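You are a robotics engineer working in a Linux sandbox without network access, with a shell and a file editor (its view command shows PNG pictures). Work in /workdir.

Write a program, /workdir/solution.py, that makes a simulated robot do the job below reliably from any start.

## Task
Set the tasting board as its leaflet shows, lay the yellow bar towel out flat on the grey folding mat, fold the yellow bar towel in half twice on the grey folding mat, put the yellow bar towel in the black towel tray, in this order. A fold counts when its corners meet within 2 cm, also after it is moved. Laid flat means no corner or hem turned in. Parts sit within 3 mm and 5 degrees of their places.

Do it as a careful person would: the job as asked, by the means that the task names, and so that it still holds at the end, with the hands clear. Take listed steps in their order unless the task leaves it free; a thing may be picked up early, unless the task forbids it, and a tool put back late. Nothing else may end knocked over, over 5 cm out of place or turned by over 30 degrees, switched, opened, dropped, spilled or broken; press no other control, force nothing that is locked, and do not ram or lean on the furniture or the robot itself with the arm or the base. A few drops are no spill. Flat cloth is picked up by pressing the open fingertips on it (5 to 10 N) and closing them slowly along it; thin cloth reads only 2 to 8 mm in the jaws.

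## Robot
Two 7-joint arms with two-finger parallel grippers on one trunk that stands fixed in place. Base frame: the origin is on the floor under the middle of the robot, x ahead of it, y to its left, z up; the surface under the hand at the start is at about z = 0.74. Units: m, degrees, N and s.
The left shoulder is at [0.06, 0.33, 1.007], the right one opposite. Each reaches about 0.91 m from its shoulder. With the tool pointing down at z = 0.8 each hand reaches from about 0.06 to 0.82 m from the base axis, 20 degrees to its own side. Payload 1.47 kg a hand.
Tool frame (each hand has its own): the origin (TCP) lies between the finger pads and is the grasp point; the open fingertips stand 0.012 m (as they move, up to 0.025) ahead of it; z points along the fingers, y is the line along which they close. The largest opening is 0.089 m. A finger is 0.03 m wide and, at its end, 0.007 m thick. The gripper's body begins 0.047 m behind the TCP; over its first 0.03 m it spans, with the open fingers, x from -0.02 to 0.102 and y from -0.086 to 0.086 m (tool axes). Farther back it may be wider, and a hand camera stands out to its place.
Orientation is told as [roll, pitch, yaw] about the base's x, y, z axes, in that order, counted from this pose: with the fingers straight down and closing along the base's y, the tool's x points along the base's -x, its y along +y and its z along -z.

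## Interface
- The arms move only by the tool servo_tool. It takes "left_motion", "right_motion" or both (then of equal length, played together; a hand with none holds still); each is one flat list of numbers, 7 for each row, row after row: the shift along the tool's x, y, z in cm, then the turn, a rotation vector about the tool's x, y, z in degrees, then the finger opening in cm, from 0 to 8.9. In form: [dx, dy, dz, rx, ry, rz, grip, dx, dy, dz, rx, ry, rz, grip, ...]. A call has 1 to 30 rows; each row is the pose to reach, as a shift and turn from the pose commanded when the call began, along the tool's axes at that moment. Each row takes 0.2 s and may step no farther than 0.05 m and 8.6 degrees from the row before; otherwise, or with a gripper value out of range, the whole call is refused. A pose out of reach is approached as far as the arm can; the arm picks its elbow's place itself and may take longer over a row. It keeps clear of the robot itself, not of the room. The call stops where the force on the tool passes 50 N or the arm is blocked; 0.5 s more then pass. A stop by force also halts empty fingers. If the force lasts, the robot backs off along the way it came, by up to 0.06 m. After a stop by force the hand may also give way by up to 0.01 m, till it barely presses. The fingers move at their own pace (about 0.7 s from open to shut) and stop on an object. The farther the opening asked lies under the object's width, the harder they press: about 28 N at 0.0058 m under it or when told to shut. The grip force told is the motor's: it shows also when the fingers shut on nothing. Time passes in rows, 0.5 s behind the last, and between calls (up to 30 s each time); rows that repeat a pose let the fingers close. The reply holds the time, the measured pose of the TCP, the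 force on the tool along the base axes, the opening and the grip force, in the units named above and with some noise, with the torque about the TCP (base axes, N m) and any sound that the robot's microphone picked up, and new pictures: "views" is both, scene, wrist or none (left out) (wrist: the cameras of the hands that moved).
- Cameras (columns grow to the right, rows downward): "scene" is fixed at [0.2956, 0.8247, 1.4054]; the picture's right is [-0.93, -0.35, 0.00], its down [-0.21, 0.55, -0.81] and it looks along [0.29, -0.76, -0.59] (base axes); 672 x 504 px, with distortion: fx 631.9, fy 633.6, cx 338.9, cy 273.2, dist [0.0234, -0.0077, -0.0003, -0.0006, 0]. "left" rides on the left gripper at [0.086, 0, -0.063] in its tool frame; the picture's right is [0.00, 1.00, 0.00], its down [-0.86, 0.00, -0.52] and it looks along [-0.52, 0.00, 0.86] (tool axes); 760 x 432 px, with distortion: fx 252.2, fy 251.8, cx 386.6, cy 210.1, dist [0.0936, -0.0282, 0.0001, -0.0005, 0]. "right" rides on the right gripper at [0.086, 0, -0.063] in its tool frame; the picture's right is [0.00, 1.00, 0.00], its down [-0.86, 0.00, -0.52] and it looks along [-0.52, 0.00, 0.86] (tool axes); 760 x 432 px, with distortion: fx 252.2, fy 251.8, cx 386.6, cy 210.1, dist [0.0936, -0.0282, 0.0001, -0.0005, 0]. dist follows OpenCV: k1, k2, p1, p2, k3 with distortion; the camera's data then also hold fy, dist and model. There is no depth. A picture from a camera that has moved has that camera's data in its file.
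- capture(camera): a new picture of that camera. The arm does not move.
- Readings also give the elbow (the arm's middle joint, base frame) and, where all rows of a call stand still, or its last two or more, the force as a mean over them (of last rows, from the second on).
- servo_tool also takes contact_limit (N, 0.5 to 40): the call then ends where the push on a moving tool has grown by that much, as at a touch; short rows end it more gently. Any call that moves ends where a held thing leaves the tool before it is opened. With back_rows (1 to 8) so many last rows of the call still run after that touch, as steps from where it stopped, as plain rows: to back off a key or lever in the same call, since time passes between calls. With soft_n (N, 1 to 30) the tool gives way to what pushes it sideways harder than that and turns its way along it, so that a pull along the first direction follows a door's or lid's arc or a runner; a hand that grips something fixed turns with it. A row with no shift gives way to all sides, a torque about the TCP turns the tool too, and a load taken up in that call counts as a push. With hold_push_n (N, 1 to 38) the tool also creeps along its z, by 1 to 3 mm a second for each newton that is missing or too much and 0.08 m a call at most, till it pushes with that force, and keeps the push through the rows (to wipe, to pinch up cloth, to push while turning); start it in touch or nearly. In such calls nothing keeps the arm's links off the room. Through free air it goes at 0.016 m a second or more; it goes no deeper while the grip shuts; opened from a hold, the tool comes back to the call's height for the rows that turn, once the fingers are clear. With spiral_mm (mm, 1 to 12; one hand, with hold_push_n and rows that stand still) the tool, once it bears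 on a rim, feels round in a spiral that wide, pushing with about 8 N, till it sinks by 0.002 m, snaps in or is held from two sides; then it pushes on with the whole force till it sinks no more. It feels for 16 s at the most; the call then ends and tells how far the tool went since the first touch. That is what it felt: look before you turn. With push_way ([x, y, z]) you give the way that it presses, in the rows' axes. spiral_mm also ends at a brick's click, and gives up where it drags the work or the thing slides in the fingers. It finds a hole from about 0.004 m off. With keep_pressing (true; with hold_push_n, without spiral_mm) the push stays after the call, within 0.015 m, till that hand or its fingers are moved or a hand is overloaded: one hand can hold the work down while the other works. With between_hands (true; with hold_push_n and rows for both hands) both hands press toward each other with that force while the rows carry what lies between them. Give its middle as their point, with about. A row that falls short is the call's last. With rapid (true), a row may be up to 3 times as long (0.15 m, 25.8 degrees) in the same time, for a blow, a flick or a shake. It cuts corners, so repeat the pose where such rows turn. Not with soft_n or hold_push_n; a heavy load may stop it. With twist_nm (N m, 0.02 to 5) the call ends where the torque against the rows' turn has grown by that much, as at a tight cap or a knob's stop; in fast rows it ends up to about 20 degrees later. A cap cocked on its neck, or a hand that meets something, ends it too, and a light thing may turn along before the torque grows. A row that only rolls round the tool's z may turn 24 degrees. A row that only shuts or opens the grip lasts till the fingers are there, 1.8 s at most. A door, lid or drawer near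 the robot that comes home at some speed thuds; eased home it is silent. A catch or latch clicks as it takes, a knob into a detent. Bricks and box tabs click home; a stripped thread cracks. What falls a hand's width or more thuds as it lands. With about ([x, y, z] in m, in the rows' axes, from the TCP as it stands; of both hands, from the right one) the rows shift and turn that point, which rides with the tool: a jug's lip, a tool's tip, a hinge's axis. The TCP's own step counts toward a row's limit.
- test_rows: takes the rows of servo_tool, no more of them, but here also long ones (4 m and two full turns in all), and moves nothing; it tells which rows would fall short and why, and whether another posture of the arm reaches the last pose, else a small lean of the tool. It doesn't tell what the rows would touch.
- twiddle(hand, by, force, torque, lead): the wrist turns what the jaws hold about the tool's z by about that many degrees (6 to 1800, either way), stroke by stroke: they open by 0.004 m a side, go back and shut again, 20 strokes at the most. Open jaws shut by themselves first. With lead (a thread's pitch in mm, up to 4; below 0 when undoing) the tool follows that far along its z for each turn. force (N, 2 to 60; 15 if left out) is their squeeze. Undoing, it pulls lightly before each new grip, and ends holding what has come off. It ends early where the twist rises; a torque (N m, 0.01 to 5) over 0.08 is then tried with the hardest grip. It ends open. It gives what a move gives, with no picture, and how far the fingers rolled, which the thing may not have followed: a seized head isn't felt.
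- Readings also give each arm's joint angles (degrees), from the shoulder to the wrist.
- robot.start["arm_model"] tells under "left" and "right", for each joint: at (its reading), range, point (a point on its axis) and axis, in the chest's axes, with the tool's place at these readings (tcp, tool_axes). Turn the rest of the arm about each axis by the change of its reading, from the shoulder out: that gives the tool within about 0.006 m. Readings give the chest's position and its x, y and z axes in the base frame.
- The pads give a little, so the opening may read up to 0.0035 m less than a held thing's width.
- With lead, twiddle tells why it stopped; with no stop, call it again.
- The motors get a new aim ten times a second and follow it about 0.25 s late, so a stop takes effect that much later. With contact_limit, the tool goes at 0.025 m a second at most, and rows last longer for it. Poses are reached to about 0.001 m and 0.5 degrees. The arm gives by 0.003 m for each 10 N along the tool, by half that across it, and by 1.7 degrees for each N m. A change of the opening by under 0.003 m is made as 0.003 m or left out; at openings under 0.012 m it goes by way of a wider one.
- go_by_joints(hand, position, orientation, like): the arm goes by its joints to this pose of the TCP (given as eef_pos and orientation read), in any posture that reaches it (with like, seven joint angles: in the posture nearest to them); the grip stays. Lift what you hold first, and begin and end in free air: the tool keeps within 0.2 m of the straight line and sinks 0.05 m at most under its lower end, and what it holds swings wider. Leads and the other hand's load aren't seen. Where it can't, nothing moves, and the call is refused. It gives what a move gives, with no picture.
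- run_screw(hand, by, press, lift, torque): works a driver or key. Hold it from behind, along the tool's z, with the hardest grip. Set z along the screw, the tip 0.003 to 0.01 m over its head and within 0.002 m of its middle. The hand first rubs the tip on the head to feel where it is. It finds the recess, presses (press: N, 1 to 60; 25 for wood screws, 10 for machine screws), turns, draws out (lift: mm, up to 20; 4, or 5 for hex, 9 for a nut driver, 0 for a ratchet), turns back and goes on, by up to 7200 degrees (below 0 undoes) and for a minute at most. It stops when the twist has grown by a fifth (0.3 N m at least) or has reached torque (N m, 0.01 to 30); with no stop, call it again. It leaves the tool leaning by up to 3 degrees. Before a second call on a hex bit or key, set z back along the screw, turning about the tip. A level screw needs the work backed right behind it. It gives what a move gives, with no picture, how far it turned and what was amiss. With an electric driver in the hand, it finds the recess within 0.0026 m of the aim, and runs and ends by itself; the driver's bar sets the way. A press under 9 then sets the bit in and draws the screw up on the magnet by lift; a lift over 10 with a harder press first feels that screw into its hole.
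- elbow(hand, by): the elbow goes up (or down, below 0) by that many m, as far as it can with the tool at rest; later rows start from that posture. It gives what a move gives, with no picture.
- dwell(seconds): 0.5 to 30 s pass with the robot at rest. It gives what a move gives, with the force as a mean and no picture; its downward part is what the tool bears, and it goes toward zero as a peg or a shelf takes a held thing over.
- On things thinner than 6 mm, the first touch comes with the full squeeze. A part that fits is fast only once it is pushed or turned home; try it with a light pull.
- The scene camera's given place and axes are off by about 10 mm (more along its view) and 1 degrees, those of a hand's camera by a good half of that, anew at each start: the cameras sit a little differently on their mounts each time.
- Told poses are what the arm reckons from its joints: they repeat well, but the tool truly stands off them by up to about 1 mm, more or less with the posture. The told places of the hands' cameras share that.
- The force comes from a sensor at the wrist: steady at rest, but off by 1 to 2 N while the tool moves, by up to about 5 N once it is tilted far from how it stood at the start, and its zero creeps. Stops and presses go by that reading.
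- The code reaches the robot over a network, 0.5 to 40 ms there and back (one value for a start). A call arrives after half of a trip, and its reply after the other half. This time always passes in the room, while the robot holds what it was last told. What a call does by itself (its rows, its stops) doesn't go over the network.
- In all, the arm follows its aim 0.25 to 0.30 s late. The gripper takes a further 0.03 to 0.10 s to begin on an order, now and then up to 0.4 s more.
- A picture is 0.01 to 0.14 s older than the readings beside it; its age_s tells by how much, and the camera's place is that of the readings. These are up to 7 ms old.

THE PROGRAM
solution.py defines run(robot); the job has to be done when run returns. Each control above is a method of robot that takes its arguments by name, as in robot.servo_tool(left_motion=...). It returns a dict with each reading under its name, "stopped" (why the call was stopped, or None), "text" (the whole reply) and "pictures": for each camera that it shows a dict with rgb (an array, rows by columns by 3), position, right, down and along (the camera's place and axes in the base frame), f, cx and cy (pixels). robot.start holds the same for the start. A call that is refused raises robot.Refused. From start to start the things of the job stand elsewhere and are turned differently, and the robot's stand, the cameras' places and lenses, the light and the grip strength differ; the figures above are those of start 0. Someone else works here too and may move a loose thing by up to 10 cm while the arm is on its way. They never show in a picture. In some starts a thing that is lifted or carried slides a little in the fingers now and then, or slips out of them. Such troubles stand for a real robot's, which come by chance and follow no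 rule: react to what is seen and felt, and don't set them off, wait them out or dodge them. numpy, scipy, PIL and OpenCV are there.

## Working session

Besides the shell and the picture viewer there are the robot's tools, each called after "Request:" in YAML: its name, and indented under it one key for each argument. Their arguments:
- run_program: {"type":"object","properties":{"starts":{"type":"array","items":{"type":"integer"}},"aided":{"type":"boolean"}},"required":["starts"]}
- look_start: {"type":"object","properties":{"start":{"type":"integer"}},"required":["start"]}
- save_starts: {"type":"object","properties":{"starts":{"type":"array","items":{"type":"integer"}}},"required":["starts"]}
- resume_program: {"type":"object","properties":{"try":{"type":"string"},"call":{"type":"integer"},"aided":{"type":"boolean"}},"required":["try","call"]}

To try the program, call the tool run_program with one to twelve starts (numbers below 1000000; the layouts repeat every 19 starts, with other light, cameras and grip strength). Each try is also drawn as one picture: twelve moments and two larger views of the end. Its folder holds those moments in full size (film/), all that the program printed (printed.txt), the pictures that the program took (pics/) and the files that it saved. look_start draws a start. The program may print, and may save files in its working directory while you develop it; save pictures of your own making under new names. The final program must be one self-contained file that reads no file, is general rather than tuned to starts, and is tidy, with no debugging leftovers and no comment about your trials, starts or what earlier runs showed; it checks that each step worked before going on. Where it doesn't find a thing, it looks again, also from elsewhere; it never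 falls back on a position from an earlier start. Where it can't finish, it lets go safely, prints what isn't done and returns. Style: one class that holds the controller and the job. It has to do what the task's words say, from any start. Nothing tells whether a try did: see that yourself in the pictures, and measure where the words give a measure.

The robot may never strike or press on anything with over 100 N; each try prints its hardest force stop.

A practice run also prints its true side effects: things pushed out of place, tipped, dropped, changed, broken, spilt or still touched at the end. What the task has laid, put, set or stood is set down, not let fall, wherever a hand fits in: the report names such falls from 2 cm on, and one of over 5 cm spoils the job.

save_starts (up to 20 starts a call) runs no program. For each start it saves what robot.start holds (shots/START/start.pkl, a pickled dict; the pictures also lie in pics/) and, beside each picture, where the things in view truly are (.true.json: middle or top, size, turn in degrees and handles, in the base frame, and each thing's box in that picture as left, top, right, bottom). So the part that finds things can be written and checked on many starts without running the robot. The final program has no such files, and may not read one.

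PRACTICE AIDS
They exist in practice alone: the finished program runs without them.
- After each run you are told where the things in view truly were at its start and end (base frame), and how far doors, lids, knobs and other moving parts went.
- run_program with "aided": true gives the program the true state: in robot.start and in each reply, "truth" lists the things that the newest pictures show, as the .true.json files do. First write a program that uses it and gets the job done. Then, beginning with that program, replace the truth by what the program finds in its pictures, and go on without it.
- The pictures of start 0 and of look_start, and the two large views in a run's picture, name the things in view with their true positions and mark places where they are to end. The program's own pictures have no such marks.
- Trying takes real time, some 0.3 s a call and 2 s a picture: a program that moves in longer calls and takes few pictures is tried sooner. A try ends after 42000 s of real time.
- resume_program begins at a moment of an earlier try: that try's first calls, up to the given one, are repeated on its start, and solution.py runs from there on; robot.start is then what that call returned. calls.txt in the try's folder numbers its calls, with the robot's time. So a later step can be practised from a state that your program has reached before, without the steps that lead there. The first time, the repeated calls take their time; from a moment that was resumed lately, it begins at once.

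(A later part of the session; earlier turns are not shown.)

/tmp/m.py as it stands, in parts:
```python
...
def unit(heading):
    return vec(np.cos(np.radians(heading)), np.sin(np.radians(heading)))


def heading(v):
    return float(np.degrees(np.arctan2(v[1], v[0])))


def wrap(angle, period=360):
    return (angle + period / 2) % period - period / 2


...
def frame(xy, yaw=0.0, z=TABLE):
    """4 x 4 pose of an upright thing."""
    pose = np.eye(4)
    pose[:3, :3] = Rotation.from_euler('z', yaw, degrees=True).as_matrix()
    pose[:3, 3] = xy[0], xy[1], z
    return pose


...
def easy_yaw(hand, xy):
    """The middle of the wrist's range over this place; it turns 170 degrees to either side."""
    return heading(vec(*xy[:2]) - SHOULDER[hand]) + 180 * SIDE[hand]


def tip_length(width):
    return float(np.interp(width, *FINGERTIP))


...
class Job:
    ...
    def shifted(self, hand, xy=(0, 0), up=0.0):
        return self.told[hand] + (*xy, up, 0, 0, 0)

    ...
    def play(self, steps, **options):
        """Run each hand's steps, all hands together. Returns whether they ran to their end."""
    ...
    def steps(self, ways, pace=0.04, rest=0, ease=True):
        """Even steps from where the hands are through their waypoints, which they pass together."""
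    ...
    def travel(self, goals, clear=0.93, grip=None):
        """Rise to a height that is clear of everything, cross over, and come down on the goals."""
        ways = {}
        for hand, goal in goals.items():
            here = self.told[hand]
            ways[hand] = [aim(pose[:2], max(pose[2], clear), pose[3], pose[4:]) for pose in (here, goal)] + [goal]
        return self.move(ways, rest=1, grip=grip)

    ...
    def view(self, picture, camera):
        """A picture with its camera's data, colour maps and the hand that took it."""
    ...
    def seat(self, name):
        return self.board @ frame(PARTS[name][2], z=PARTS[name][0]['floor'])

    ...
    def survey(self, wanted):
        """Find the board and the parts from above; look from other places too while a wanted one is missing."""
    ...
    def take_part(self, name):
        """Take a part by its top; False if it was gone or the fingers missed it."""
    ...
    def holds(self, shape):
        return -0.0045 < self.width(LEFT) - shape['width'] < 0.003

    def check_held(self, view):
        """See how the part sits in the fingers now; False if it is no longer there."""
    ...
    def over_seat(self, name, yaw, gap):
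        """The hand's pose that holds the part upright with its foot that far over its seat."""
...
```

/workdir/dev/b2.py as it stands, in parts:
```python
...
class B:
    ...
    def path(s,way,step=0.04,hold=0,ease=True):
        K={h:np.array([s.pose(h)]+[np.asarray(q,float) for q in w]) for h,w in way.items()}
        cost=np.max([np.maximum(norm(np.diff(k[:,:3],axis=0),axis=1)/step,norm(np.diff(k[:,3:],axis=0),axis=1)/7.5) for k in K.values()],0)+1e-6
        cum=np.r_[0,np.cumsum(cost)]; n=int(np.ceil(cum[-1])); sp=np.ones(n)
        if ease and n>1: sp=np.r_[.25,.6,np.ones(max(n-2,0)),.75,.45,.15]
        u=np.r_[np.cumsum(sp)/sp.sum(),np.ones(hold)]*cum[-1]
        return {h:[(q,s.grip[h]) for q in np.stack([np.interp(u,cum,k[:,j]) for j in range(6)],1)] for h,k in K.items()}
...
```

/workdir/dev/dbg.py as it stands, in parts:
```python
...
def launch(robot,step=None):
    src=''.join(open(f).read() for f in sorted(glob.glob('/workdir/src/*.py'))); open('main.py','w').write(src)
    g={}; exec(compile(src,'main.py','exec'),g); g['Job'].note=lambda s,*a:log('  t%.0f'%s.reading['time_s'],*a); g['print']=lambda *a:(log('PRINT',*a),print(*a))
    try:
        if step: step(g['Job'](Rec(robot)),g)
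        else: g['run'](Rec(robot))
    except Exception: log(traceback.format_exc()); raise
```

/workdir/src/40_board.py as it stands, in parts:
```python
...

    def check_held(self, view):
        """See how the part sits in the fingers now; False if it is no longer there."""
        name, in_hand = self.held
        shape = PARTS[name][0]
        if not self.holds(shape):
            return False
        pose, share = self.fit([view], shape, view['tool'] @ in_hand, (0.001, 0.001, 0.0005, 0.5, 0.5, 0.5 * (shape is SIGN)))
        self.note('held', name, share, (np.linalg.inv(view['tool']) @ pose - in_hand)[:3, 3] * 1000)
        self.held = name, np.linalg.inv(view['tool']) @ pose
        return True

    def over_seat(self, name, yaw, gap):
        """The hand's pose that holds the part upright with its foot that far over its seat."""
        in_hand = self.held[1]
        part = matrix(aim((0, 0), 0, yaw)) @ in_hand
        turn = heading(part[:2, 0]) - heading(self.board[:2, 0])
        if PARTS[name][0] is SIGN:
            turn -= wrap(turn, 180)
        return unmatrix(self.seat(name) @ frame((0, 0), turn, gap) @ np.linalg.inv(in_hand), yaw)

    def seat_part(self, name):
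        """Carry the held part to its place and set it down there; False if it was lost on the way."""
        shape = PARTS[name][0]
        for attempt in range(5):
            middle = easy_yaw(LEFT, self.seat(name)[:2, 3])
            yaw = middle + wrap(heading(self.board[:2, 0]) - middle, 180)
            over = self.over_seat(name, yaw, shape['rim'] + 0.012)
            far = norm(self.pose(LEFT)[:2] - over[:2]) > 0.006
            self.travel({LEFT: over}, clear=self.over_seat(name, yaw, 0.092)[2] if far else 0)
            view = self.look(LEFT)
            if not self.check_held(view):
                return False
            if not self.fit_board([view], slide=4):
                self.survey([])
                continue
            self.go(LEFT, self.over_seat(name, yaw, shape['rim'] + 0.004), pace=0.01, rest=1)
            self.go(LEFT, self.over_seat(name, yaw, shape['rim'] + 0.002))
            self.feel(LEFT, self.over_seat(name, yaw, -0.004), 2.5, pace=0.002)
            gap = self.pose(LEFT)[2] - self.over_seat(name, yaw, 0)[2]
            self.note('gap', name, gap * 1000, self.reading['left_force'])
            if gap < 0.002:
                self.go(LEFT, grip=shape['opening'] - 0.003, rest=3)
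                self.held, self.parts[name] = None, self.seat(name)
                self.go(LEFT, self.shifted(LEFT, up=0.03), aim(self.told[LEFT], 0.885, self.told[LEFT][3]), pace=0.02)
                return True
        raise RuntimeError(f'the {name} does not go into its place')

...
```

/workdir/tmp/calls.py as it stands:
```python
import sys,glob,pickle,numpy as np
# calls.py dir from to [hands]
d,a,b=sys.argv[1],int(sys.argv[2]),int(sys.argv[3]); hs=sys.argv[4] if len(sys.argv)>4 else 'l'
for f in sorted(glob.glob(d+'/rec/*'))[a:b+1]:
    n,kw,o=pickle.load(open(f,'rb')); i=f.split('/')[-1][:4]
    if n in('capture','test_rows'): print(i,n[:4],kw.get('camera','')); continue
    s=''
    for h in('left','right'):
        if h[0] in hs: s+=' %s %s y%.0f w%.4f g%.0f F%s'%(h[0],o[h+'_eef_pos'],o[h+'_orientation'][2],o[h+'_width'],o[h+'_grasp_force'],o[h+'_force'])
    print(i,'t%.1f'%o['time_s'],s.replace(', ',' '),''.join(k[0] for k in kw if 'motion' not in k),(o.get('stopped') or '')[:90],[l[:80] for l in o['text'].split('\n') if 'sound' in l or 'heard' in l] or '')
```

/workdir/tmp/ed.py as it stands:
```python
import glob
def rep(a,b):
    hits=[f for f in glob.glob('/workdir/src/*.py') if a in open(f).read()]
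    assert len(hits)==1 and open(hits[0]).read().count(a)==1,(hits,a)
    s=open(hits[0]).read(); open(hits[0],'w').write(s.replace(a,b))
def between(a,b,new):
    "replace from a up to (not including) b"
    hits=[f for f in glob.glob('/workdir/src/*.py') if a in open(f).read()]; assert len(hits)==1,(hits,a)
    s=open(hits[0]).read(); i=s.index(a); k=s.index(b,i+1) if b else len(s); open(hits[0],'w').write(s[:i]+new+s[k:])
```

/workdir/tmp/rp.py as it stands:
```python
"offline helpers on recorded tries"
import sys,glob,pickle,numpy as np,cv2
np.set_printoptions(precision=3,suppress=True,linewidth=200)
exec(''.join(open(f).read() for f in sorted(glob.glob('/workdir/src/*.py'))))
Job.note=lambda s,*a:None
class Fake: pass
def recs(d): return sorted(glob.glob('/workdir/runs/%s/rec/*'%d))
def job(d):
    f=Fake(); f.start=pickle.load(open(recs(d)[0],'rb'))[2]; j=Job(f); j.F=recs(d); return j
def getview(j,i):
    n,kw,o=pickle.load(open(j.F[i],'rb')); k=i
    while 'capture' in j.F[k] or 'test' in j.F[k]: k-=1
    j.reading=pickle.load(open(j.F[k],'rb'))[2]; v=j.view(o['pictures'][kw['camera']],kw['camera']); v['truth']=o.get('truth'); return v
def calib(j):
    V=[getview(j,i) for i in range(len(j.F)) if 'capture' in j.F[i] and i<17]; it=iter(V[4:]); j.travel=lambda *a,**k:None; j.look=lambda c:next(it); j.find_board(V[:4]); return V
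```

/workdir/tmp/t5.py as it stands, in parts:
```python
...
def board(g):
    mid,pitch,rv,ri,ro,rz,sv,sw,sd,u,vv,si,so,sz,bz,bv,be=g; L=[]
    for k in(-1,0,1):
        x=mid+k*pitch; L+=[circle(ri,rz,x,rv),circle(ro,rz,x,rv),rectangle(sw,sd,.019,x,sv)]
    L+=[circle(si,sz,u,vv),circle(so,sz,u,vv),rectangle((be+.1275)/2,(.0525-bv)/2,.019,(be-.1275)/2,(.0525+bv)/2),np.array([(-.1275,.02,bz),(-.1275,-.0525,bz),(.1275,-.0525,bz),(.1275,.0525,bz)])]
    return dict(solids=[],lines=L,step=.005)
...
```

```bash
cd /workdir; for d in runs/018_start* runs/019_start*; do echo $d; grep -E "held|gap" $d/log.txt | paste - - | awk '{$1=$1};1' | cut -c1-150; done
```

```text
runs/018_start213
t55 held orange sign 0.876 [ 0.329 -0.139 0.116] t59 gap orange sign -1.918 [0.2, -0.3, 0.3]
t85 held green sign 0.883 [-0.778 0.319 0.157] t89 gap green sign -2.353 [0.0, -0.1, 0.1]
t115 held purple sign 0.734 [-0.884 0.322 -0.308] t118 gap purple sign 7.307 [-0.2, -0.6, -0.1]
t119 held purple sign 0.715 [-0.701 -0.229 -0.186] t123 gap purple sign -1.509 [-0.1, -0.1, 0.2]
t146 held orange cup 0.489 [ 1.752 -0.421 -1.08 ] t149 gap orange cup 2.507 [-0.3, 0.0, 0.3]
t172 held green cup 0.738 [-0.745 -0.288 -0.017] t175 gap green cup 1.322 [-0.1, -0.2, -0.1]
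t197 held purple cup 0.814 [-0.658 -0.036 0.419] t201 gap purple cup 0.98 [-0.2, -0.1, 0.1]
t252 held shaker 0.945 [-0.557 0.333 0.19 ] t257 gap shaker 0.3 [-0.1, 0.1, 0.4]
t297 held purple sign 0.816 [-0.868 0.174 -0.118] t301 gap purple sign 0.518 [-0.3, -0.7, -0.1]
runs/018_start217
t59 held orange sign 0.942 [-0.008 0.376 0.129] t62 gap orange sign 6.57 [0.0, 0.2, 0.2]
t63 held orange sign 0.982 [ 0.1 -0.369 0.212] t67 gap orange sign -2.041 [-0.1, -0.1, 0.3]
t86 held green sign 0.762 [0.463 0.427 0.047] t90 gap green sign -1.845 [-0.2, -0.1, 0.8]
t131 held purple sign 0.705 [ 0.497 0.318 -0.016] t135 gap purple sign -2.081 [-0.4, 0.1, 0.1]
t155 held orange cup 0.808 [ 0.388 0.105 -0.237] t158 gap orange cup 1.547 [-0.1, 0.0, 0.0]
t181 held green cup 0.73 [ 0.211 0.11 -0.084] t184 gap green cup 1.387 [-0.2, 0.0, 0.0]
t206 held purple cup 0.777 [ 0.142 0.395 -0.33 ] t209 gap purple cup 1.428 [-0.3, 0.0, 0.3]
t230 held shaker 0.898 [-0.307 0.648 -0.182] t234 gap shaker 0.985 [-0.5, 0.0, 0.4]
t291 held orange sign 0.561 [ 0.885 -0.507 0.015] t295 gap orange sign -0.113 [-0.5, 0.0, 0.3]
runs/018_start221
runs/019_start221
t88 held orange sign 0.811 [-0.153 -0.649 0.012] t92 gap orange sign 0.288 [0.3, 0.7, 0.7]
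t119 held green sign 0.59 [-0.447 -0.561 -0.513] t123 gap green sign 0.514 [-0.2, 0.5, 0.3]
t145 held purple sign 0.917 [1.037 0.72 0.043] t149 gap purple sign -0.038 [0.3, 0.5, 0.4]
t170 held orange cup 0.657 [ 1.206 -0.479 -0.534] t174 gap orange cup 0.434 [0.6, 0.5, 0.0]
t195 held green cup 0.632 [ 0.556 -0.384 -0.549] t198 gap green cup 0.147 [0.4, 0.5, 0.0]
t220 held purple cup 0.647 [ 1.742 0.782 -0.583] t224 gap purple cup 0.584 [0.4, 0.9, -0.1]
t243 held shaker 0.945 [ 0.939 -0.007 -0.211] t247 gap shaker 0.413 [0.4, 0.5, 0.2]
runs/019_start228
t51 held orange sign 0.817 [-0.611 0.915 -0.058] t55 gap orange sign -0.324 [0.3, -0.2, 0.2]
t76 held green sign 0.726 [-0.237 0.763 -0.019] t80 gap green sign -0.379 [0.4, -0.2, 0.4]
t100 held purple sign 0.049 [ 0.329 0.573 -0.004] t104 gap purple sign 6.703 [0.3, -0.4, -0.3]
t104 held purple sign 0.29 [2.215 0.552 0.359] t107 gap purple sign 9.354 [0.2, -0.3, -0.6]
t108 held purple sign 0.533 [0.706 0.066 0.088] t112 gap purple sign 7.079 [0.5, -1.6, -0.8]
t112 held purple sign 0.536 [ 1.157 -0.369 0.081] t116 gap purple sign 6.704 [0.8, -1.1, 0.1]
t117 held purple sign 0.458 [ 1.038 -0.348 0.066] t120 gap purple sign 6.64 [0.4, -1.0, 0.2]
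runs/019_start229
t52 held orange sign 0.843 [-0.767 0.063 0.354] t57 gap orange sign -0.153 [0.0, 0.0, 0.6]
t78 held green sign 0.769 [0.136 0.159 0.091] t82 gap green sign -0.189 [-0.1, -0.1, 0.6]
runs/019_start230
t56 held orange sign 0.786 [ 0.544 -0.162 0.038] t60 gap orange sign 0.362 [0.0, -0.1, 0.1]
t81 held green sign 0.725 [-0.655 0.324 -0.287] t84 gap green sign 8.588 [0.0, 0.1, -0.3]
t85 held green sign 0.754 [-0.169 -0.082 -0.193] t89 gap green sign -0.221 [0.1, -0.1, -0.1]
t113 held purple sign 0.749 [-0.024 -0.145 0.271] t118 gap purple sign 0.029 [0.1, -0.2, 0.2]
t137 held orange cup 0.643 [-0.397 0.023 -0.398] t141 gap orange cup 0.197 [0.1, -0.3, 0.1]
t162 held green cup 0.685 [ 0.251 0.078 -0.445] t166 gap green cup 0.645 [0.0, -0.1, -0.2]
t186 held purple cup 0.715 [0.009 0.122 0.001] t190 gap purple cup 0.1 [0.1, -0.2, -0.2]
t209 held shaker 0.879 [-0.01 -0.658 -0.374] t213 gap shaker 0.473 [0.3, -0.3, 0.0]
runs/019_start231
t52 held orange sign 0.798 [-0.034 -0.256 0.212] t56 gap orange sign -0.41 [0.0, 0.3, 0.5]
t77 held green sign 0.815 [ 0.024 0.258 -0.061] t81 gap green sign 0.163 [-0.5, 0.7, 0.1]
t103 held purple sign 0.739 [-0.569 -0.567 -0.093] t107 gap purple sign 0.286 [-0.1, 0.9, 0.1]
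t126 held orange cup 0.727 [ 0.793 -0.128 -0.195] t130 gap orange cup 0.391 [-0.4, 0.2, 0.1]
t148 held green cup 0.665 [ 0.227 -0.225 -0.47 ] t152 gap green cup 0.17 [-0.6, 0.8, 0.2]
t173 held purple cup 0.786 [ 0.126 0.17 -0.106] t176 gap purple cup 0.209 [0.0, 0.5, 0.4]
t196 held shaker 0.936 [ 0.084 -0.116 -0.262] t200 gap shaker -0.136 [-0.3, 0.2, 0.7]
runs/019_start233
t56 held orange sign 0.89 [ 0.221 0.887 -0.261] t59 gap orange sign 8.762 [0.2, -0.7, 0.1]
t60 held orange sign 0.899 [ 0.107 -0.362 -0.016] t64 gap orange sign 0.28 [0.1, -0.6, 0.2]
t85 held green sign 0.615 [0.316 0.313 0.183] t88 gap green sign 8.323 [-0.2, -0.1, 0.0]
t89 held green sign 0.753 [-0.304 0.673 -0.06 ] t94 gap green sign -0.021 [0.1, -0.4, 0.5]
t113 held purple sign 0.661 [-0.731 0.259 -0.536] t117 gap purple sign -0.268 [-0.3, -0.1, 1.0]
t136 held orange cup 0.584 [ 0.288 0.681 -0.04 ] t140 gap orange cup 0.243 [-0.1, -0.2, 0.2]
t162 held green cup 0.604 [ 0.926 0.507 -0.165] t166 gap green cup 0.168 [0.2, -0.2, 0.0]
t185 held purple cup 0.717 [ 0.141 0.322 -0.328] t189 gap purple cup 0.231 [-0.2, -0.3, 0.3]
t211 held shaker 0.86 [-0.388 1.304 -0.191] t216 gap shaker -0.429 [0.2, 0.0, -0.1]
runs/019_start234
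t52 held orange sign 0.761 [ 0.381 -0.153 0.041] t56 gap orange sign 0.062 [0.2, 0.1, 0.5]
t76 held green sign 0.692 [-0.473 -0.331 -0.11 ] t80 gap green sign 0.107 [-0.2, 0.0, 0.4]
t102 held purple sign 0.905 [-0.397 0.173 -0.344] t106 gap purple sign -0.257 [-0.1, 0.2, 0.8]
t125 held orange cup 0.656 [-0.411 -0.394 -0.251] t129 gap orange cup 0.249 [0.1, 0.1, 0.5]
t150 held green cup 0.65 [-1.204 0.151 -0.202] t154 gap green cup 0.301 [-0.1, 0.2, 0.3]
t175 held purple cup 0.644 [-1.42 -0.381 -0.723] t178 gap purple cup 0.723 [-0.1, -0.1, 0.4]
t197 held shaker 0.917 [-0.235 -0.146 -0.22 ] t201 gap shaker 0.124 [0.1, -0.1, 0.5]
runs/019_start235
t53 held orange sign 0.699 [ 0.174 -0.149 0.13 ] t57 gap orange sign -0.129 [0.1, 0.3, 0.0]
t81 held green sign 0.396 [2.244 0.893 0.418] t83 gap green sign 12.779 [0.1, -0.1, -0.3]
t84 held green sign 0.594 [-0.154 -0.347 0.34 ] t88 gap green sign 3.052 [-0.2, 0.2, 0.2]
t89 held green sign 0.563 [-0.033 0.043 0.173] t92 gap green sign 12.282 [-0.1, 0.0, 0.0]
t93 held green sign 0.527 [0.046 0.138 0.081] t96 gap green sign 11.503 [0.1, 0.1, -0.1]
t96 held green sign 0.508 [-0.115 -0.055 0.101] t99 gap green sign 12.099 [0.1, 0.2, -0.3]
runs/019_start243
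t56 held orange sign 0.811 [-0.379 0.493 -0.249] t60 gap orange sign -0.949 [-0.1, 0.1, 0.9]
t84 held green sign 0.625 [0.856 0.416 0.05 ] t88 gap green sign -0.139 [-0.6, 0.3, 1.7]
t108 held purple sign 0.444 [-0.291 0.63 -0.211] t112 gap purple sign -0.089 [-0.2, -0.2, 0.1]
t131 held orange cup 0.632 [ 0.393 0.602 -0.076] t135 gap orange cup 0.288 [0.0, -0.1, -0.1]
t157 held green cup 0.72 [ 0.505 0.398 -0.26 ] t161 gap green cup 0.258 [0.2, 0.1, 0.3]
t182 held purple cup 0.662 [ 0.796 0.493 -0.075] t186 gap purple cup -0.025 [0.1, 0.1, -0.2]
t209 held shaker 0.695 [0.348 0.511 0.279] t213 gap shaker -0.278 [-0.1, 0.6, 0.3]
```

```bash
cd /workdir; python tmp/calls.py runs/018_start213 130 142 l; cat > solution.py <<'E'
def run(robot):
    print(robot.start['text'])
    robot.dwell(seconds=1)
E
```

```text
0130 t209.2  l [0.3511 0.1008 0.879] y141 w0.0889 g0 F[0.0 -0.2 0.3]   
0131 capt left
0132 t210.6  l [0.3512 0.1007 0.876] y142 w0.0416 g0 F[-0.1 0.0 0.3]   
0133 t212.4  l [0.3514 0.1003 0.8333] y142 w0.0416 g0 F[0.0 -0.3 0.1]   
0134 capt left
0135 t213.2  l [0.3515 0.1002 0.8334] y142 w0.0416 g0 F[-0.2 -0.3 0.1]   
0136 t215.1  l [0.3517 0.1 0.8001] y142 w0.0416 g0 F[0.1 0.0 0.2] c  
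0137 t218.1  l [0.3515 0.1001 0.7989] y142 w0.0260 g27 F[-0.1 0.2 0.1]   
0138 t219.7  l [0.3827 0.1073 0.9023] y134 w0.0147 g0 F[0.1 -0.2 0.0]  stopped in row 6 (left hand): the held thing left the tool; the commanded pose is now the  
0139 capt left
0140 t222.4  l [0.3793 0.1899 1.0601] y90 w0.0180 g0 F[0.2 -0.2 -0.1]   
0141 capt left
0142 t226.4  l [0.4509 0.1203 1.0595] y-180 w0.0180 g0 F[-0.1 -0.1 0.2]   
```

Request:
resume_program:
  try: "019_start229"
  call: 63

```text
start 229: the program ran to its end; ended at 108 s after 1 calls; force stops 0; side effects: none; picture: runs/020_start229/film.png
truly, at the start (base frame, m): tasting board middle [0.486, 0.126, 0.752], turned -95.0 degrees; orange tasting cup middle [0.372, 0.125, 0.766], turned 72.0 degrees; orange name sign middle [0.267, 0.203, 0.78], turned -82.0 degrees; green tasting cup middle [0.36, 0.414, 0.766], turned -180.0 degrees; green name sign middle [0.285, 0.272, 0.78], turned -74.0 degrees; purple tasting cup middle [0.36, 0.227, 0.766], turned 176.0 degrees; purple name sign middle [0.366, 0.337, 0.78], turned 46.0 degrees; cocoa shaker middle [0.277, 0.091, 0.769], turned 9.0 degrees; yellow bar towel middle [0.683, -0.099, 0.744], its own corners [[0.646, 0.089, 0.741], [0.708, -0.055, 0.743], [0.695, -0.186, 0.744], [0.64, 0.023, 0.742]], 44% lying open; grey folding mat top [0.42, -0.2, 0.74], turned 90.0 degrees; black towel tray inside top [0.67, 0.255, 0.744], turned 90.0 degrees; black towel tray middle [0.67, 0.255, 0.752], turned -90.0 degrees
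truly, at the end (base frame, m): tasting board middle [0.486, 0.126, 0.752], turned -95.0 degrees; orange tasting cup middle [0.372, 0.125, 0.766], turned 72.0 degrees; orange name sign middle [0.531, 0.21, 0.789], turned -95.0 degrees; green tasting cup middle [0.36, 0.414, 0.766], turned -180.0 degrees; green name sign middle [0.525, 0.145, 0.789], turned -95.0 degrees; purple tasting cup middle [0.36, 0.227, 0.766], turned 176.0 degrees; purple name sign middle [0.547, 0.077, 0.759], turned -95.0 degrees; cocoa shaker middle [0.277, 0.091, 0.769], turned 9.0 degrees; yellow bar towel middle [0.683, -0.099, 0.744], its own corners [[0.646, 0.089, 0.741], [0.708, -0.055, 0.743], [0.695, -0.186, 0.744], [0.64, 0.023, 0.742]], 44% lying open; grey folding mat top [0.42, -0.2, 0.74], turned 90.0 degrees; black towel tray inside top [0.67, 0.255, 0.744], turned 90.0 degrees; black towel tray middle [0.67, 0.255, 0.752], turned -90.0 degrees; orange t-shirt middle [0.41, -0.605, 0.749], its own corners (two of the hem, then the upper outer ends) [[0.438, -0.589, 0.748], [0.516, -0.511, 0.755], [0.49, -0.829, 0.741], [0.511, -0.538, 0.748]], the middle of its top edge [0.534, -0.574, 0.742], 46% lying open; leaflet middle [0.924, 0.201, 0.873], turned -89.0 degrees
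taken
```

Request:
resume_program:
  try: "018_start213"
  call: 139

```text
start 213: the program ran to its end; ended at 221 s after 1 calls; force stops 0; side effects: none; picture: runs/021_start213/film.png
truly, at the start (base frame, m): tasting board middle [0.545, 0.254, 0.752], turned -91.0 degrees; orange tasting cup middle [0.428, 0.137, 0.766], turned 104.0 degrees; orange name sign middle [0.337, 0.277, 0.78], turned -70.0 degrees; green tasting cup middle [0.415, 0.376, 0.766], turned -69.0 degrees; green name sign middle [0.43, 0.064, 0.78], turned -18.0 degrees; purple tasting cup middle [0.448, 0.215, 0.766], turned 86.0 degrees; purple name sign middle [0.389, 0.293, 0.78], turned 67.0 degrees; cocoa shaker middle [0.351, 0.099, 0.769], turned -8.0 degrees; yellow bar towel middle [0.739, -0.107, 0.744], its own corners [[0.697, 0.081, 0.741], [0.761, -0.061, 0.743], [0.754, -0.193, 0.744], [0.694, 0.014, 0.742]], 44% lying open; grey folding mat top [0.47, -0.2, 0.74], turned 90.0 degrees; black towel tray inside top [0.72, 0.255, 0.744], turned 90.0 degrees; black towel tray middle [0.72, 0.255, 0.752], turned -90.0 degrees
truly, at the end (base frame, m): tasting board middle [0.545, 0.254, 0.752], turned -91.0 degrees; orange tasting cup middle [0.527, 0.342, 0.778], turned -94.0 degrees; orange name sign middle [0.582, 0.343, 0.789], turned 90.0 degrees; green tasting cup middle [0.527, 0.277, 0.778], turned -168.0 degrees; green name sign middle [0.582, 0.276, 0.789], turned -91.0 degrees; purple tasting cup middle [0.526, 0.211, 0.778], turned 12.0 degrees; purple name sign middle [0.581, 0.21, 0.789], turned -90.0 degrees; cocoa shaker middle [0.346, 0.095, 0.769], turned -2.0 degrees; yellow bar towel middle [0.739, -0.107, 0.744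], its own corners [[0.697, 0.081, 0.741], [0.761, -0.061, 0.743], [0.754, -0.193, 0.744], [0.694, 0.014, 0.742]], 44% lying open; grey folding mat top [0.47, -0.2, 0.74], turned 90.0 degrees; black towel tray inside top [0.72, 0.255, 0.744], turned 90.0 degrees; black towel tray middle [0.72, 0.255, 0.752], turned -90.0 degrees; orange t-shirt middle [0.46, -0.605, 0.749], its own corners (two of the hem, then the upper outer ends) [[0.488, -0.589, 0.748], [0.566, -0.511, 0.755], [0.54, -0.829, 0.741], [0.561, -0.538, 0.748]], the middle of its top edge [0.584, -0.574, 0.742], 46% lying open
taken
```

```bash
cd /workdir/tmp; cat > t8.py <<'E'
from rp import *
import re,time
def nominal(shape,flip=0):
    p=np.eye(4); p[:3,:3]=np.diag([-1,1,-1.]); p[2,3]=shape['hold']+tip_length(shape['width']); return p
for d in ['019_start228','019_start235','019_start233','019_start243','019_start230']:
    j=job(d); calib(j); L=open('/workdir/runs/%s/log.txt'%d).read().split('\n')
    for k,l in enumerate(L):
        if ' held ' in l:
            i=int(re.findall(r'#(\d+) look',L[k-1])[0]); name=re.findall(r'held (.*?) \d',l)[0]; shape=PARTS[name][0]; v=getview(j,i); out=[]
            for dz in (0,.004,.008,.012):
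                p=nominal(shape); p[2,3]+=dz
                pose,share=j.fit([v],shape,v['tool']@p,(0.002,0.001,0.002,0.5,2,0.5*(shape is SIGN)))
                h=np.linalg.inv(v['tool'])@pose; out.append((round(share,2),((h-nominal(shape))[:3,3]*1000).round(1),round(np.degrees(h[0,2]),1)))
            g=re.findall(r'gap .*? (-?[\d.]+) ',L[k+1])
            print(d[-3:],i,name[:9].ljust(9),g,*['%.2f %s %s |'%o for o in out])
E
python t8.py
```

```text
228 27 orange si ['-0.324'] 0.82 [-0.4  1.  -0.1] 0.4 | 0.82 [-0.5  1.  -0. ] 0.4 | 0.59 [3.  1.1 4.9] 3.0 | 0.53 [1.7 0.8 8.1] 2.2 |
228 45 green sig ['-0.379'] 0.81 [-0.   0.7 -0.2] 0.4 | 0.82 [-0.2  0.7 -0. ] 0.4 | 0.53 [3.2 0.4 6. ] 2.2 | 0.51 [2.2 0.1 8.8] 1.3 |
228 63 purple si ['6.703'] 0.30 [ 3.6  0.3 -1.6] -0.1 | 0.36 [2.5 0.4 1.1] 0.5 | 0.88 [-0.6  1.   8.4] 0.4 | 0.45 [0.7 1.  8.5] -1.8 |
228 68 purple si ['9.354'] 0.33 [1.8 1.2 1.8] 0.6 | 0.53 [1.2 1.1 3.4] 0.7 | 0.72 [-0.6  0.9  7.8] 0.5 | 0.59 [3.7 1.1 5.9] -1.1 |
228 73 purple si ['7.079'] 0.11 [0.2 1.1 0.7] -1.1 | 0.54 [1.9 1.1 3.2] 0.2 | 0.75 [-0.1  0.8  7.9] -0.2 | 0.76 [-0.2  0.8  8. ] -0.2 |
228 78 purple si ['6.704'] 0.23 [-3.3  0.9  1.6] 0.7 | 0.53 [2.4 1.1 5.7] -1.6 | 0.79 [1.5 1.1 7.8] -1.3 | 0.83 [1.4 1.  8. ] -1.4 |
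228 83 purple si ['6.64'] 0.11 [-0.2  0.5  0.7] -0.7 | 0.14 [0.3 0.7 4.4] -0.3 | 0.77 [2.9 0.8 7.1] -1.4 | 0.82 [2.9 0.8 7.6] -2.6 |
235 27 orange si ['-0.129'] 0.69 [ 0.1 -0.1  0.2] -0.4 | 0.70 [ 0.  -0.1  0. ] 0.5 | 0.12 [ 1.4 -0.4  4.2] -0.2 | 0.57 [ 1.5 -1.5 11.2] 1.6 |
235 45 green sig ['12.779'] 0.53 [1.5 0.9 1.6] -0.3 | 0.84 [0.5 0.8 3.3] 0.3 | 0.37 [3.9 0.9 4.2] -2.1 | 0.31 [2.5 0.8 7.2] -0.8 |
235 50 green sig ['3.052'] 0.61 [1.1 0.6 1.5] 0.3 | 0.85 [0.2 0.6 3.4] 0.3 | 0.84 [0.1 0.6 3.5] 0.3 | 0.08 [1.  0.5 7.8] -0.0 |
235 55 green sig ['12.282'] 0.62 [1.3 0.6 1.4] 0.2 | 0.82 [0.4 0.5 3.2] 0.3 | 0.80 [0.2 0.5 3.4] 0.3 | 0.31 [4.7 0.7 7.1] 0.9 |
235 60 green sig ['11.503'] 0.53 [1.5 0.7 1. ] 0.4 | 0.86 [0.6 0.7 3.2] 0.3 | 0.85 [0.4 0.7 3.3] 0.3 | 0.11 [0.9 0.4 9.6] 0.3 |
235 65 green sig ['12.099'] 0.54 [1.3 0.7 1.5] 0.2 | 0.84 [0.4 0.7 3.1] 0.3 | 0.80 [0.2 0.7 3.2] 0.8 | 0.15 [1.6 0.4 8.1] 0.2 |
233 27 orange si ['8.762'] 0.88 [-0.4  0.9 -0.2] 0.5 | 0.88 [-0.6  0.9 -0. ] 0.5 | 0.32 [3.8 0.8 3.9] -0.3 | 0.41 [ 0.9  1.2 10.4] 2.6 |
233 32 orange si ['0.28'] 0.90 [-0.4  0.5 -0.1] 0.6 | 0.90 [-0.5  0.5  0. ] 0.6 | 0.56 [2.6 0.6 7.7] 2.1 | 0.52 [ 1.4  0.6 10.7] 1.7 |
233 50 green sig ['8.323'] 0.75 [-0.3  0.2  0.5] 0.3 | 0.80 [-0.6  0.2  0.7] 0.3 | 0.02 [1.5 0.2 2.7] 0.1 | 0.55 [2.3 0.7 9.8] 0.9 |
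233 55 green sig ['-0.021'] 0.79 [-0.4  0.9  0.4] 0.3 | 0.79 [-0.6  0.9  0.5] 0.3 | 0.55 [3.2 1.2 6.3] 2.1 | 0.50 [ 1.4  1.4 10.1] 2.3 |
233 73 purple si ['-0.268'] 0.58 [-1.   0.3 -0.2] 0.5 | 0.65 [-1.2  0.3 -0.1] 0.5 | 0.57 [3.4 0.6 5.7] 0.5 | 0.57 [1.8 0.7 9.1] -0.0 |
233 91 orange cu ['0.243'] 0.58 [0.3 0.7 0.2] -0.2 | 0.36 [-1.6  0.6  2.9] 1.7 | 0.06 [0.8 0.4 7.5] 0.4 | 0.05 [ 0.1  0.4 11.9] 0.7 |
233 109 green cup ['0.168'] 0.61 [ 0.4  0.5 -0.2] -0.0 | 0.43 [-1.2  0.6  2.4] 1.5 | 0.06 [ 0.1 -0.9  7. ] 0.4 | 0.17 [ 2.2  0.2 13. ] -1.1 |
233 127 purple cu ['0.231'] 0.72 [ 0.2  0.4 -0.2] 0.2 | 0.55 [-1.5  0.2  2.5] 1.7 | 0.22 [-2.8  0.2  5.2] 2.3 | 0.14 [ 2.4 -0.2 12.8] -1.8 |
233 145 shaker    ['-0.429'] 0.91 [-0.6  1.4 -0.4] 0.3 | 0.34 [-2.9  1.3  3. ] 4.1 | 0.11 [-0.9  1.4 10.7] 0.6 | 0.35 [ 2.8  0.5 11.4] -0.1 |
243 27 orange si ['-0.949'] 0.87 [ 0.8  0.5 -1.2] 0.8 | 0.81 [0.1 0.5 0.5] 0.3 | 0.30 [5.2 0.4 4.1] -1.4 | 0.52 [ 1.5  0.6 11.7] 1.8 |
243 45 green sig ['-0.139'] 0.61 [0.4 0.5 1.1] -0.7 | 0.63 [0.3 0.4 0.9] 0.2 | 0.36 [-0.9  0.3  3.6] -0.5 | 0.14 [ 1.7  0.5 11.2] 0.2 |
243 63 purple si ['-0.089'] 0.44 [-0.6  0.6 -0.1] 0.3 | 0.52 [-1.3  0.6  0.4] 0.4 | 0.08 [3.1 0.7 6. ] -0.2 | 0.13 [ 1.   1.1 11.1] 0.5 |
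243 81 orange cu ['0.288'] 0.63 [ 0.3  0.6 -0.1] 0.2 | 0.40 [-1.4  0.6  2.9] 2.0 | 0.26 [-1.3  0.3  4.1] 1.0 | 0.22 [ 3.1  1.  10.5] -0.8 |
243 99 green cup ['0.258'] 0.70 [ 1.   0.3 -0.8] -0.4 | 0.53 [-0.6  0.3  2. ] 1.4 | 0.14 [ 0.  -0.3  7.5] -1.9 | 0.13 [ 1.5  0.9 10.6] -0.9 |
243 117 purple cu ['-0.025'] 0.69 [1.1 0.5 0.1] -0.2 | 0.50 [-0.6  0.4  2.9] 1.7 | 0.26 [-0.8  0.2  5. ] 0.7 | 0.13 [-0.3 -0.6 11.6] 0.3 |
243 135 shaker    ['-0.278'] 0.71 [0.2 0.5 0.3] 0.0 | 0.16 [-1.8  0.4  3.2] 1.8 | 0.20 [-0.5  0.6  7.2] -0.2 | 0.13 [ 1.5  0.6 11.9] -2.5 |
230 27 orange si ['0.362'] 0.81 [ 0.7 -0.1  0.9] -0.5 | 0.81 [ 0.5 -0.1  0.8] 0.4 | 0.53 [-0.9 -0.1  3.8] 0.3 | 0.33 [ 2.3 -0.3 10.1] 1.2 |
230 45 green sig ['8.588'] 0.79 [-0.9  0.4  0.4] 0.3 | 0.66 [-1.1  0.4  0.9] -0.6 | 0.10 [0.5 0.  6.4] -0.0 | 0.54 [ 2.2 -0.4 10.5] -0.8 |
230 50 green sig ['-0.221'] 0.74 [-0.7  0.2  0.1] 0.4 | 0.66 [-0.6  0.2  0.6] -0.7 | 0.62 [ 2.6 -0.1  8.2] 0.3 | 0.67 [ 2.  -0.1  9.6] -0.2 |
230 68 purple si ['0.029'] 0.71 [-0.6 -0.1  1. ] 0.2 | 0.75 [-0.8 -0.2  1. ] 0.6 | 0.55 [ 3.  -0.4  7.7] 0.7 | 0.52 [ 1.8 -0.5 10.8] 0.5 |
230 86 orange cu ['0.197'] 0.69 [-0.5  0.  -0.5] 0.2 | 0.49 [-2.1  0.1  2.2] 2.3 | 0.12 [ 0.7 -0.2  7.7] -1.6 | 0.25 [ 2.4 -0.3 12.1] -3.5 |
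230 104 green cup ['0.645'] 0.71 [-0.   0.1 -0.3] -0.0 | 0.52 [-1.7  0.2  2.5] 2.0 | 0.12 [ 1.3 -0.9  6.8] -0.4 | 0.10 [ 0.2 -0.7 10.6] 0.4 |
230 122 purple cu ['0.1'] 0.68 [-0.1  0.2 -0.1] -0.0 | 0.52 [-1.7  0.3  2.6] 2.0 | 0.10 [ 1.2 -0.2  6.6] -1.1 | 0.17 [ 2.1 -0.6 12.2] -2.8 |
230 140 shaker    ['0.473'] 0.87 [ 0.4 -0.6 -0.9] 0.7 | 0.37 [-1.9 -0.5  3.2] 4.1 | 0.23 [ 0.2 -0.6  6.8] -0.6 | 0.32 [ 1.9 -0.6 12.2] -2.2 |
```

```bash
cd /workdir/tmp; cat > e.py <<'E'
from ed import *
between("    def check_held(self, view):","    def over_seat(",'''    def check_held(self, view):
        """See how the part sits in the fingers now, as it may have slid down; False if it is no longer there."""
        name, in_hand = self.held
        shape = PARTS[name][0]
        if not self.holds(shape):
            return False
        slack = 0.001, 0.001, 0.001, 0.5, 0.5, 0.5 * (shape is SIGN)
        fits = [self.fit([view], shape, frame((0, 0), z=-drop) @ view['tool'] @ in_hand, slack)
                for drop in np.arange(0, 0.02, 0.002)]
        pose, share = max([(fits[0][0], fits[0][1] + 0.1)] + fits, key=lambda fit: fit[1])
        self.note('held', name, share, (np.linalg.inv(view['tool']) @ pose - in_hand)[:3, 3] * 1000)
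        self.held = name, np.linalg.inv(view['tool']) @ pose
        return True

''')
rep("            if gap < 0.002:","            if gap < 0.45 * shape['rim']:")
E
python e.py; cd ..; cat > solution.py <<'E'
import sys; sys.path.insert(0,'/workdir/dev')
import dbg, numpy as np
def step(j,g):
    globals().update({k:v for k,v in g.items() if k not in('run','print')})
    rng=np.random.default_rng(int(abs(j.reading['left_eef_pos'][0]*1e5+j.reading['right_eef_pos'][1]*1e4)))
    j.travel({RIGHT: aim((0.3, -0.45), 1.05, -200)})
    j.survey(PARTS)
    cols=list(COLUMNS); rng.shuffle(cols)
    names=['shaker',cols[0]+' cup',cols[1]+' cup',cols[2]+' sign',cols[0]+' sign']
    for name in names:
        if not j.take_part(name): continue
        shape=PARTS[name][0]
        middle = easy_yaw(LEFT, j.seat(name)[:2, 3]); yaw = middle + wrap(heading(j.board[:2, 0]) - middle, 180)
        over=j.over_seat(name,yaw,shape['rim']+.012); clear=j.over_seat(name,yaw,.092)[2]
        way=[aim(p[:2],max(p[2],clear),p[3],p[4:]) for p in (j.told[LEFT],over)]+[over]
        st=j.steps({LEFT:way})[LEFT]; k=int(rng.integers(3,len(st)-2))
        j.play({LEFT:[(p,w if i<k else shape['width']+.015) for i,(p,w) in enumerate(st[:k+2])]})
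        j.held=None; j.note('dropped',name,j.told[LEFT])
        j.go(LEFT,j.shifted(LEFT,up=.06),grip=OPEN,rest=8)
    for *xy, yaw in ((0.38, 0.19, 90), (0.45, 0.12, 180), (0.45, 0.38, 180), (0.38, 0.40, 270)):
        j.travel({LEFT: aim(xy, 1.06, yaw)}); r=j.robot.capture(camera='left')
    r=j.robot.capture(camera='scene'); T={t['name']:t for t in r['truth']}
    for name in names:
        t=[t for n,t in T.items() if name.split()[0] in n and name.split()[-1] in n]
        if not t: continue
        t=t[0]; j.note(name,t); p=np.array(t['middle'])
        e=easy_yaw(LEFT,p)
        for yaw in (e-80,e,e+80):
            j.travel({LEFT: aim(p[:2] + 0.03 * unit(yaw), 0.90, yaw, -8 * unit(yaw))},clear=.9); j.robot.capture(camera='left')
def run(robot): dbg.launch(robot,step)
E
```

```text
(no output)
```

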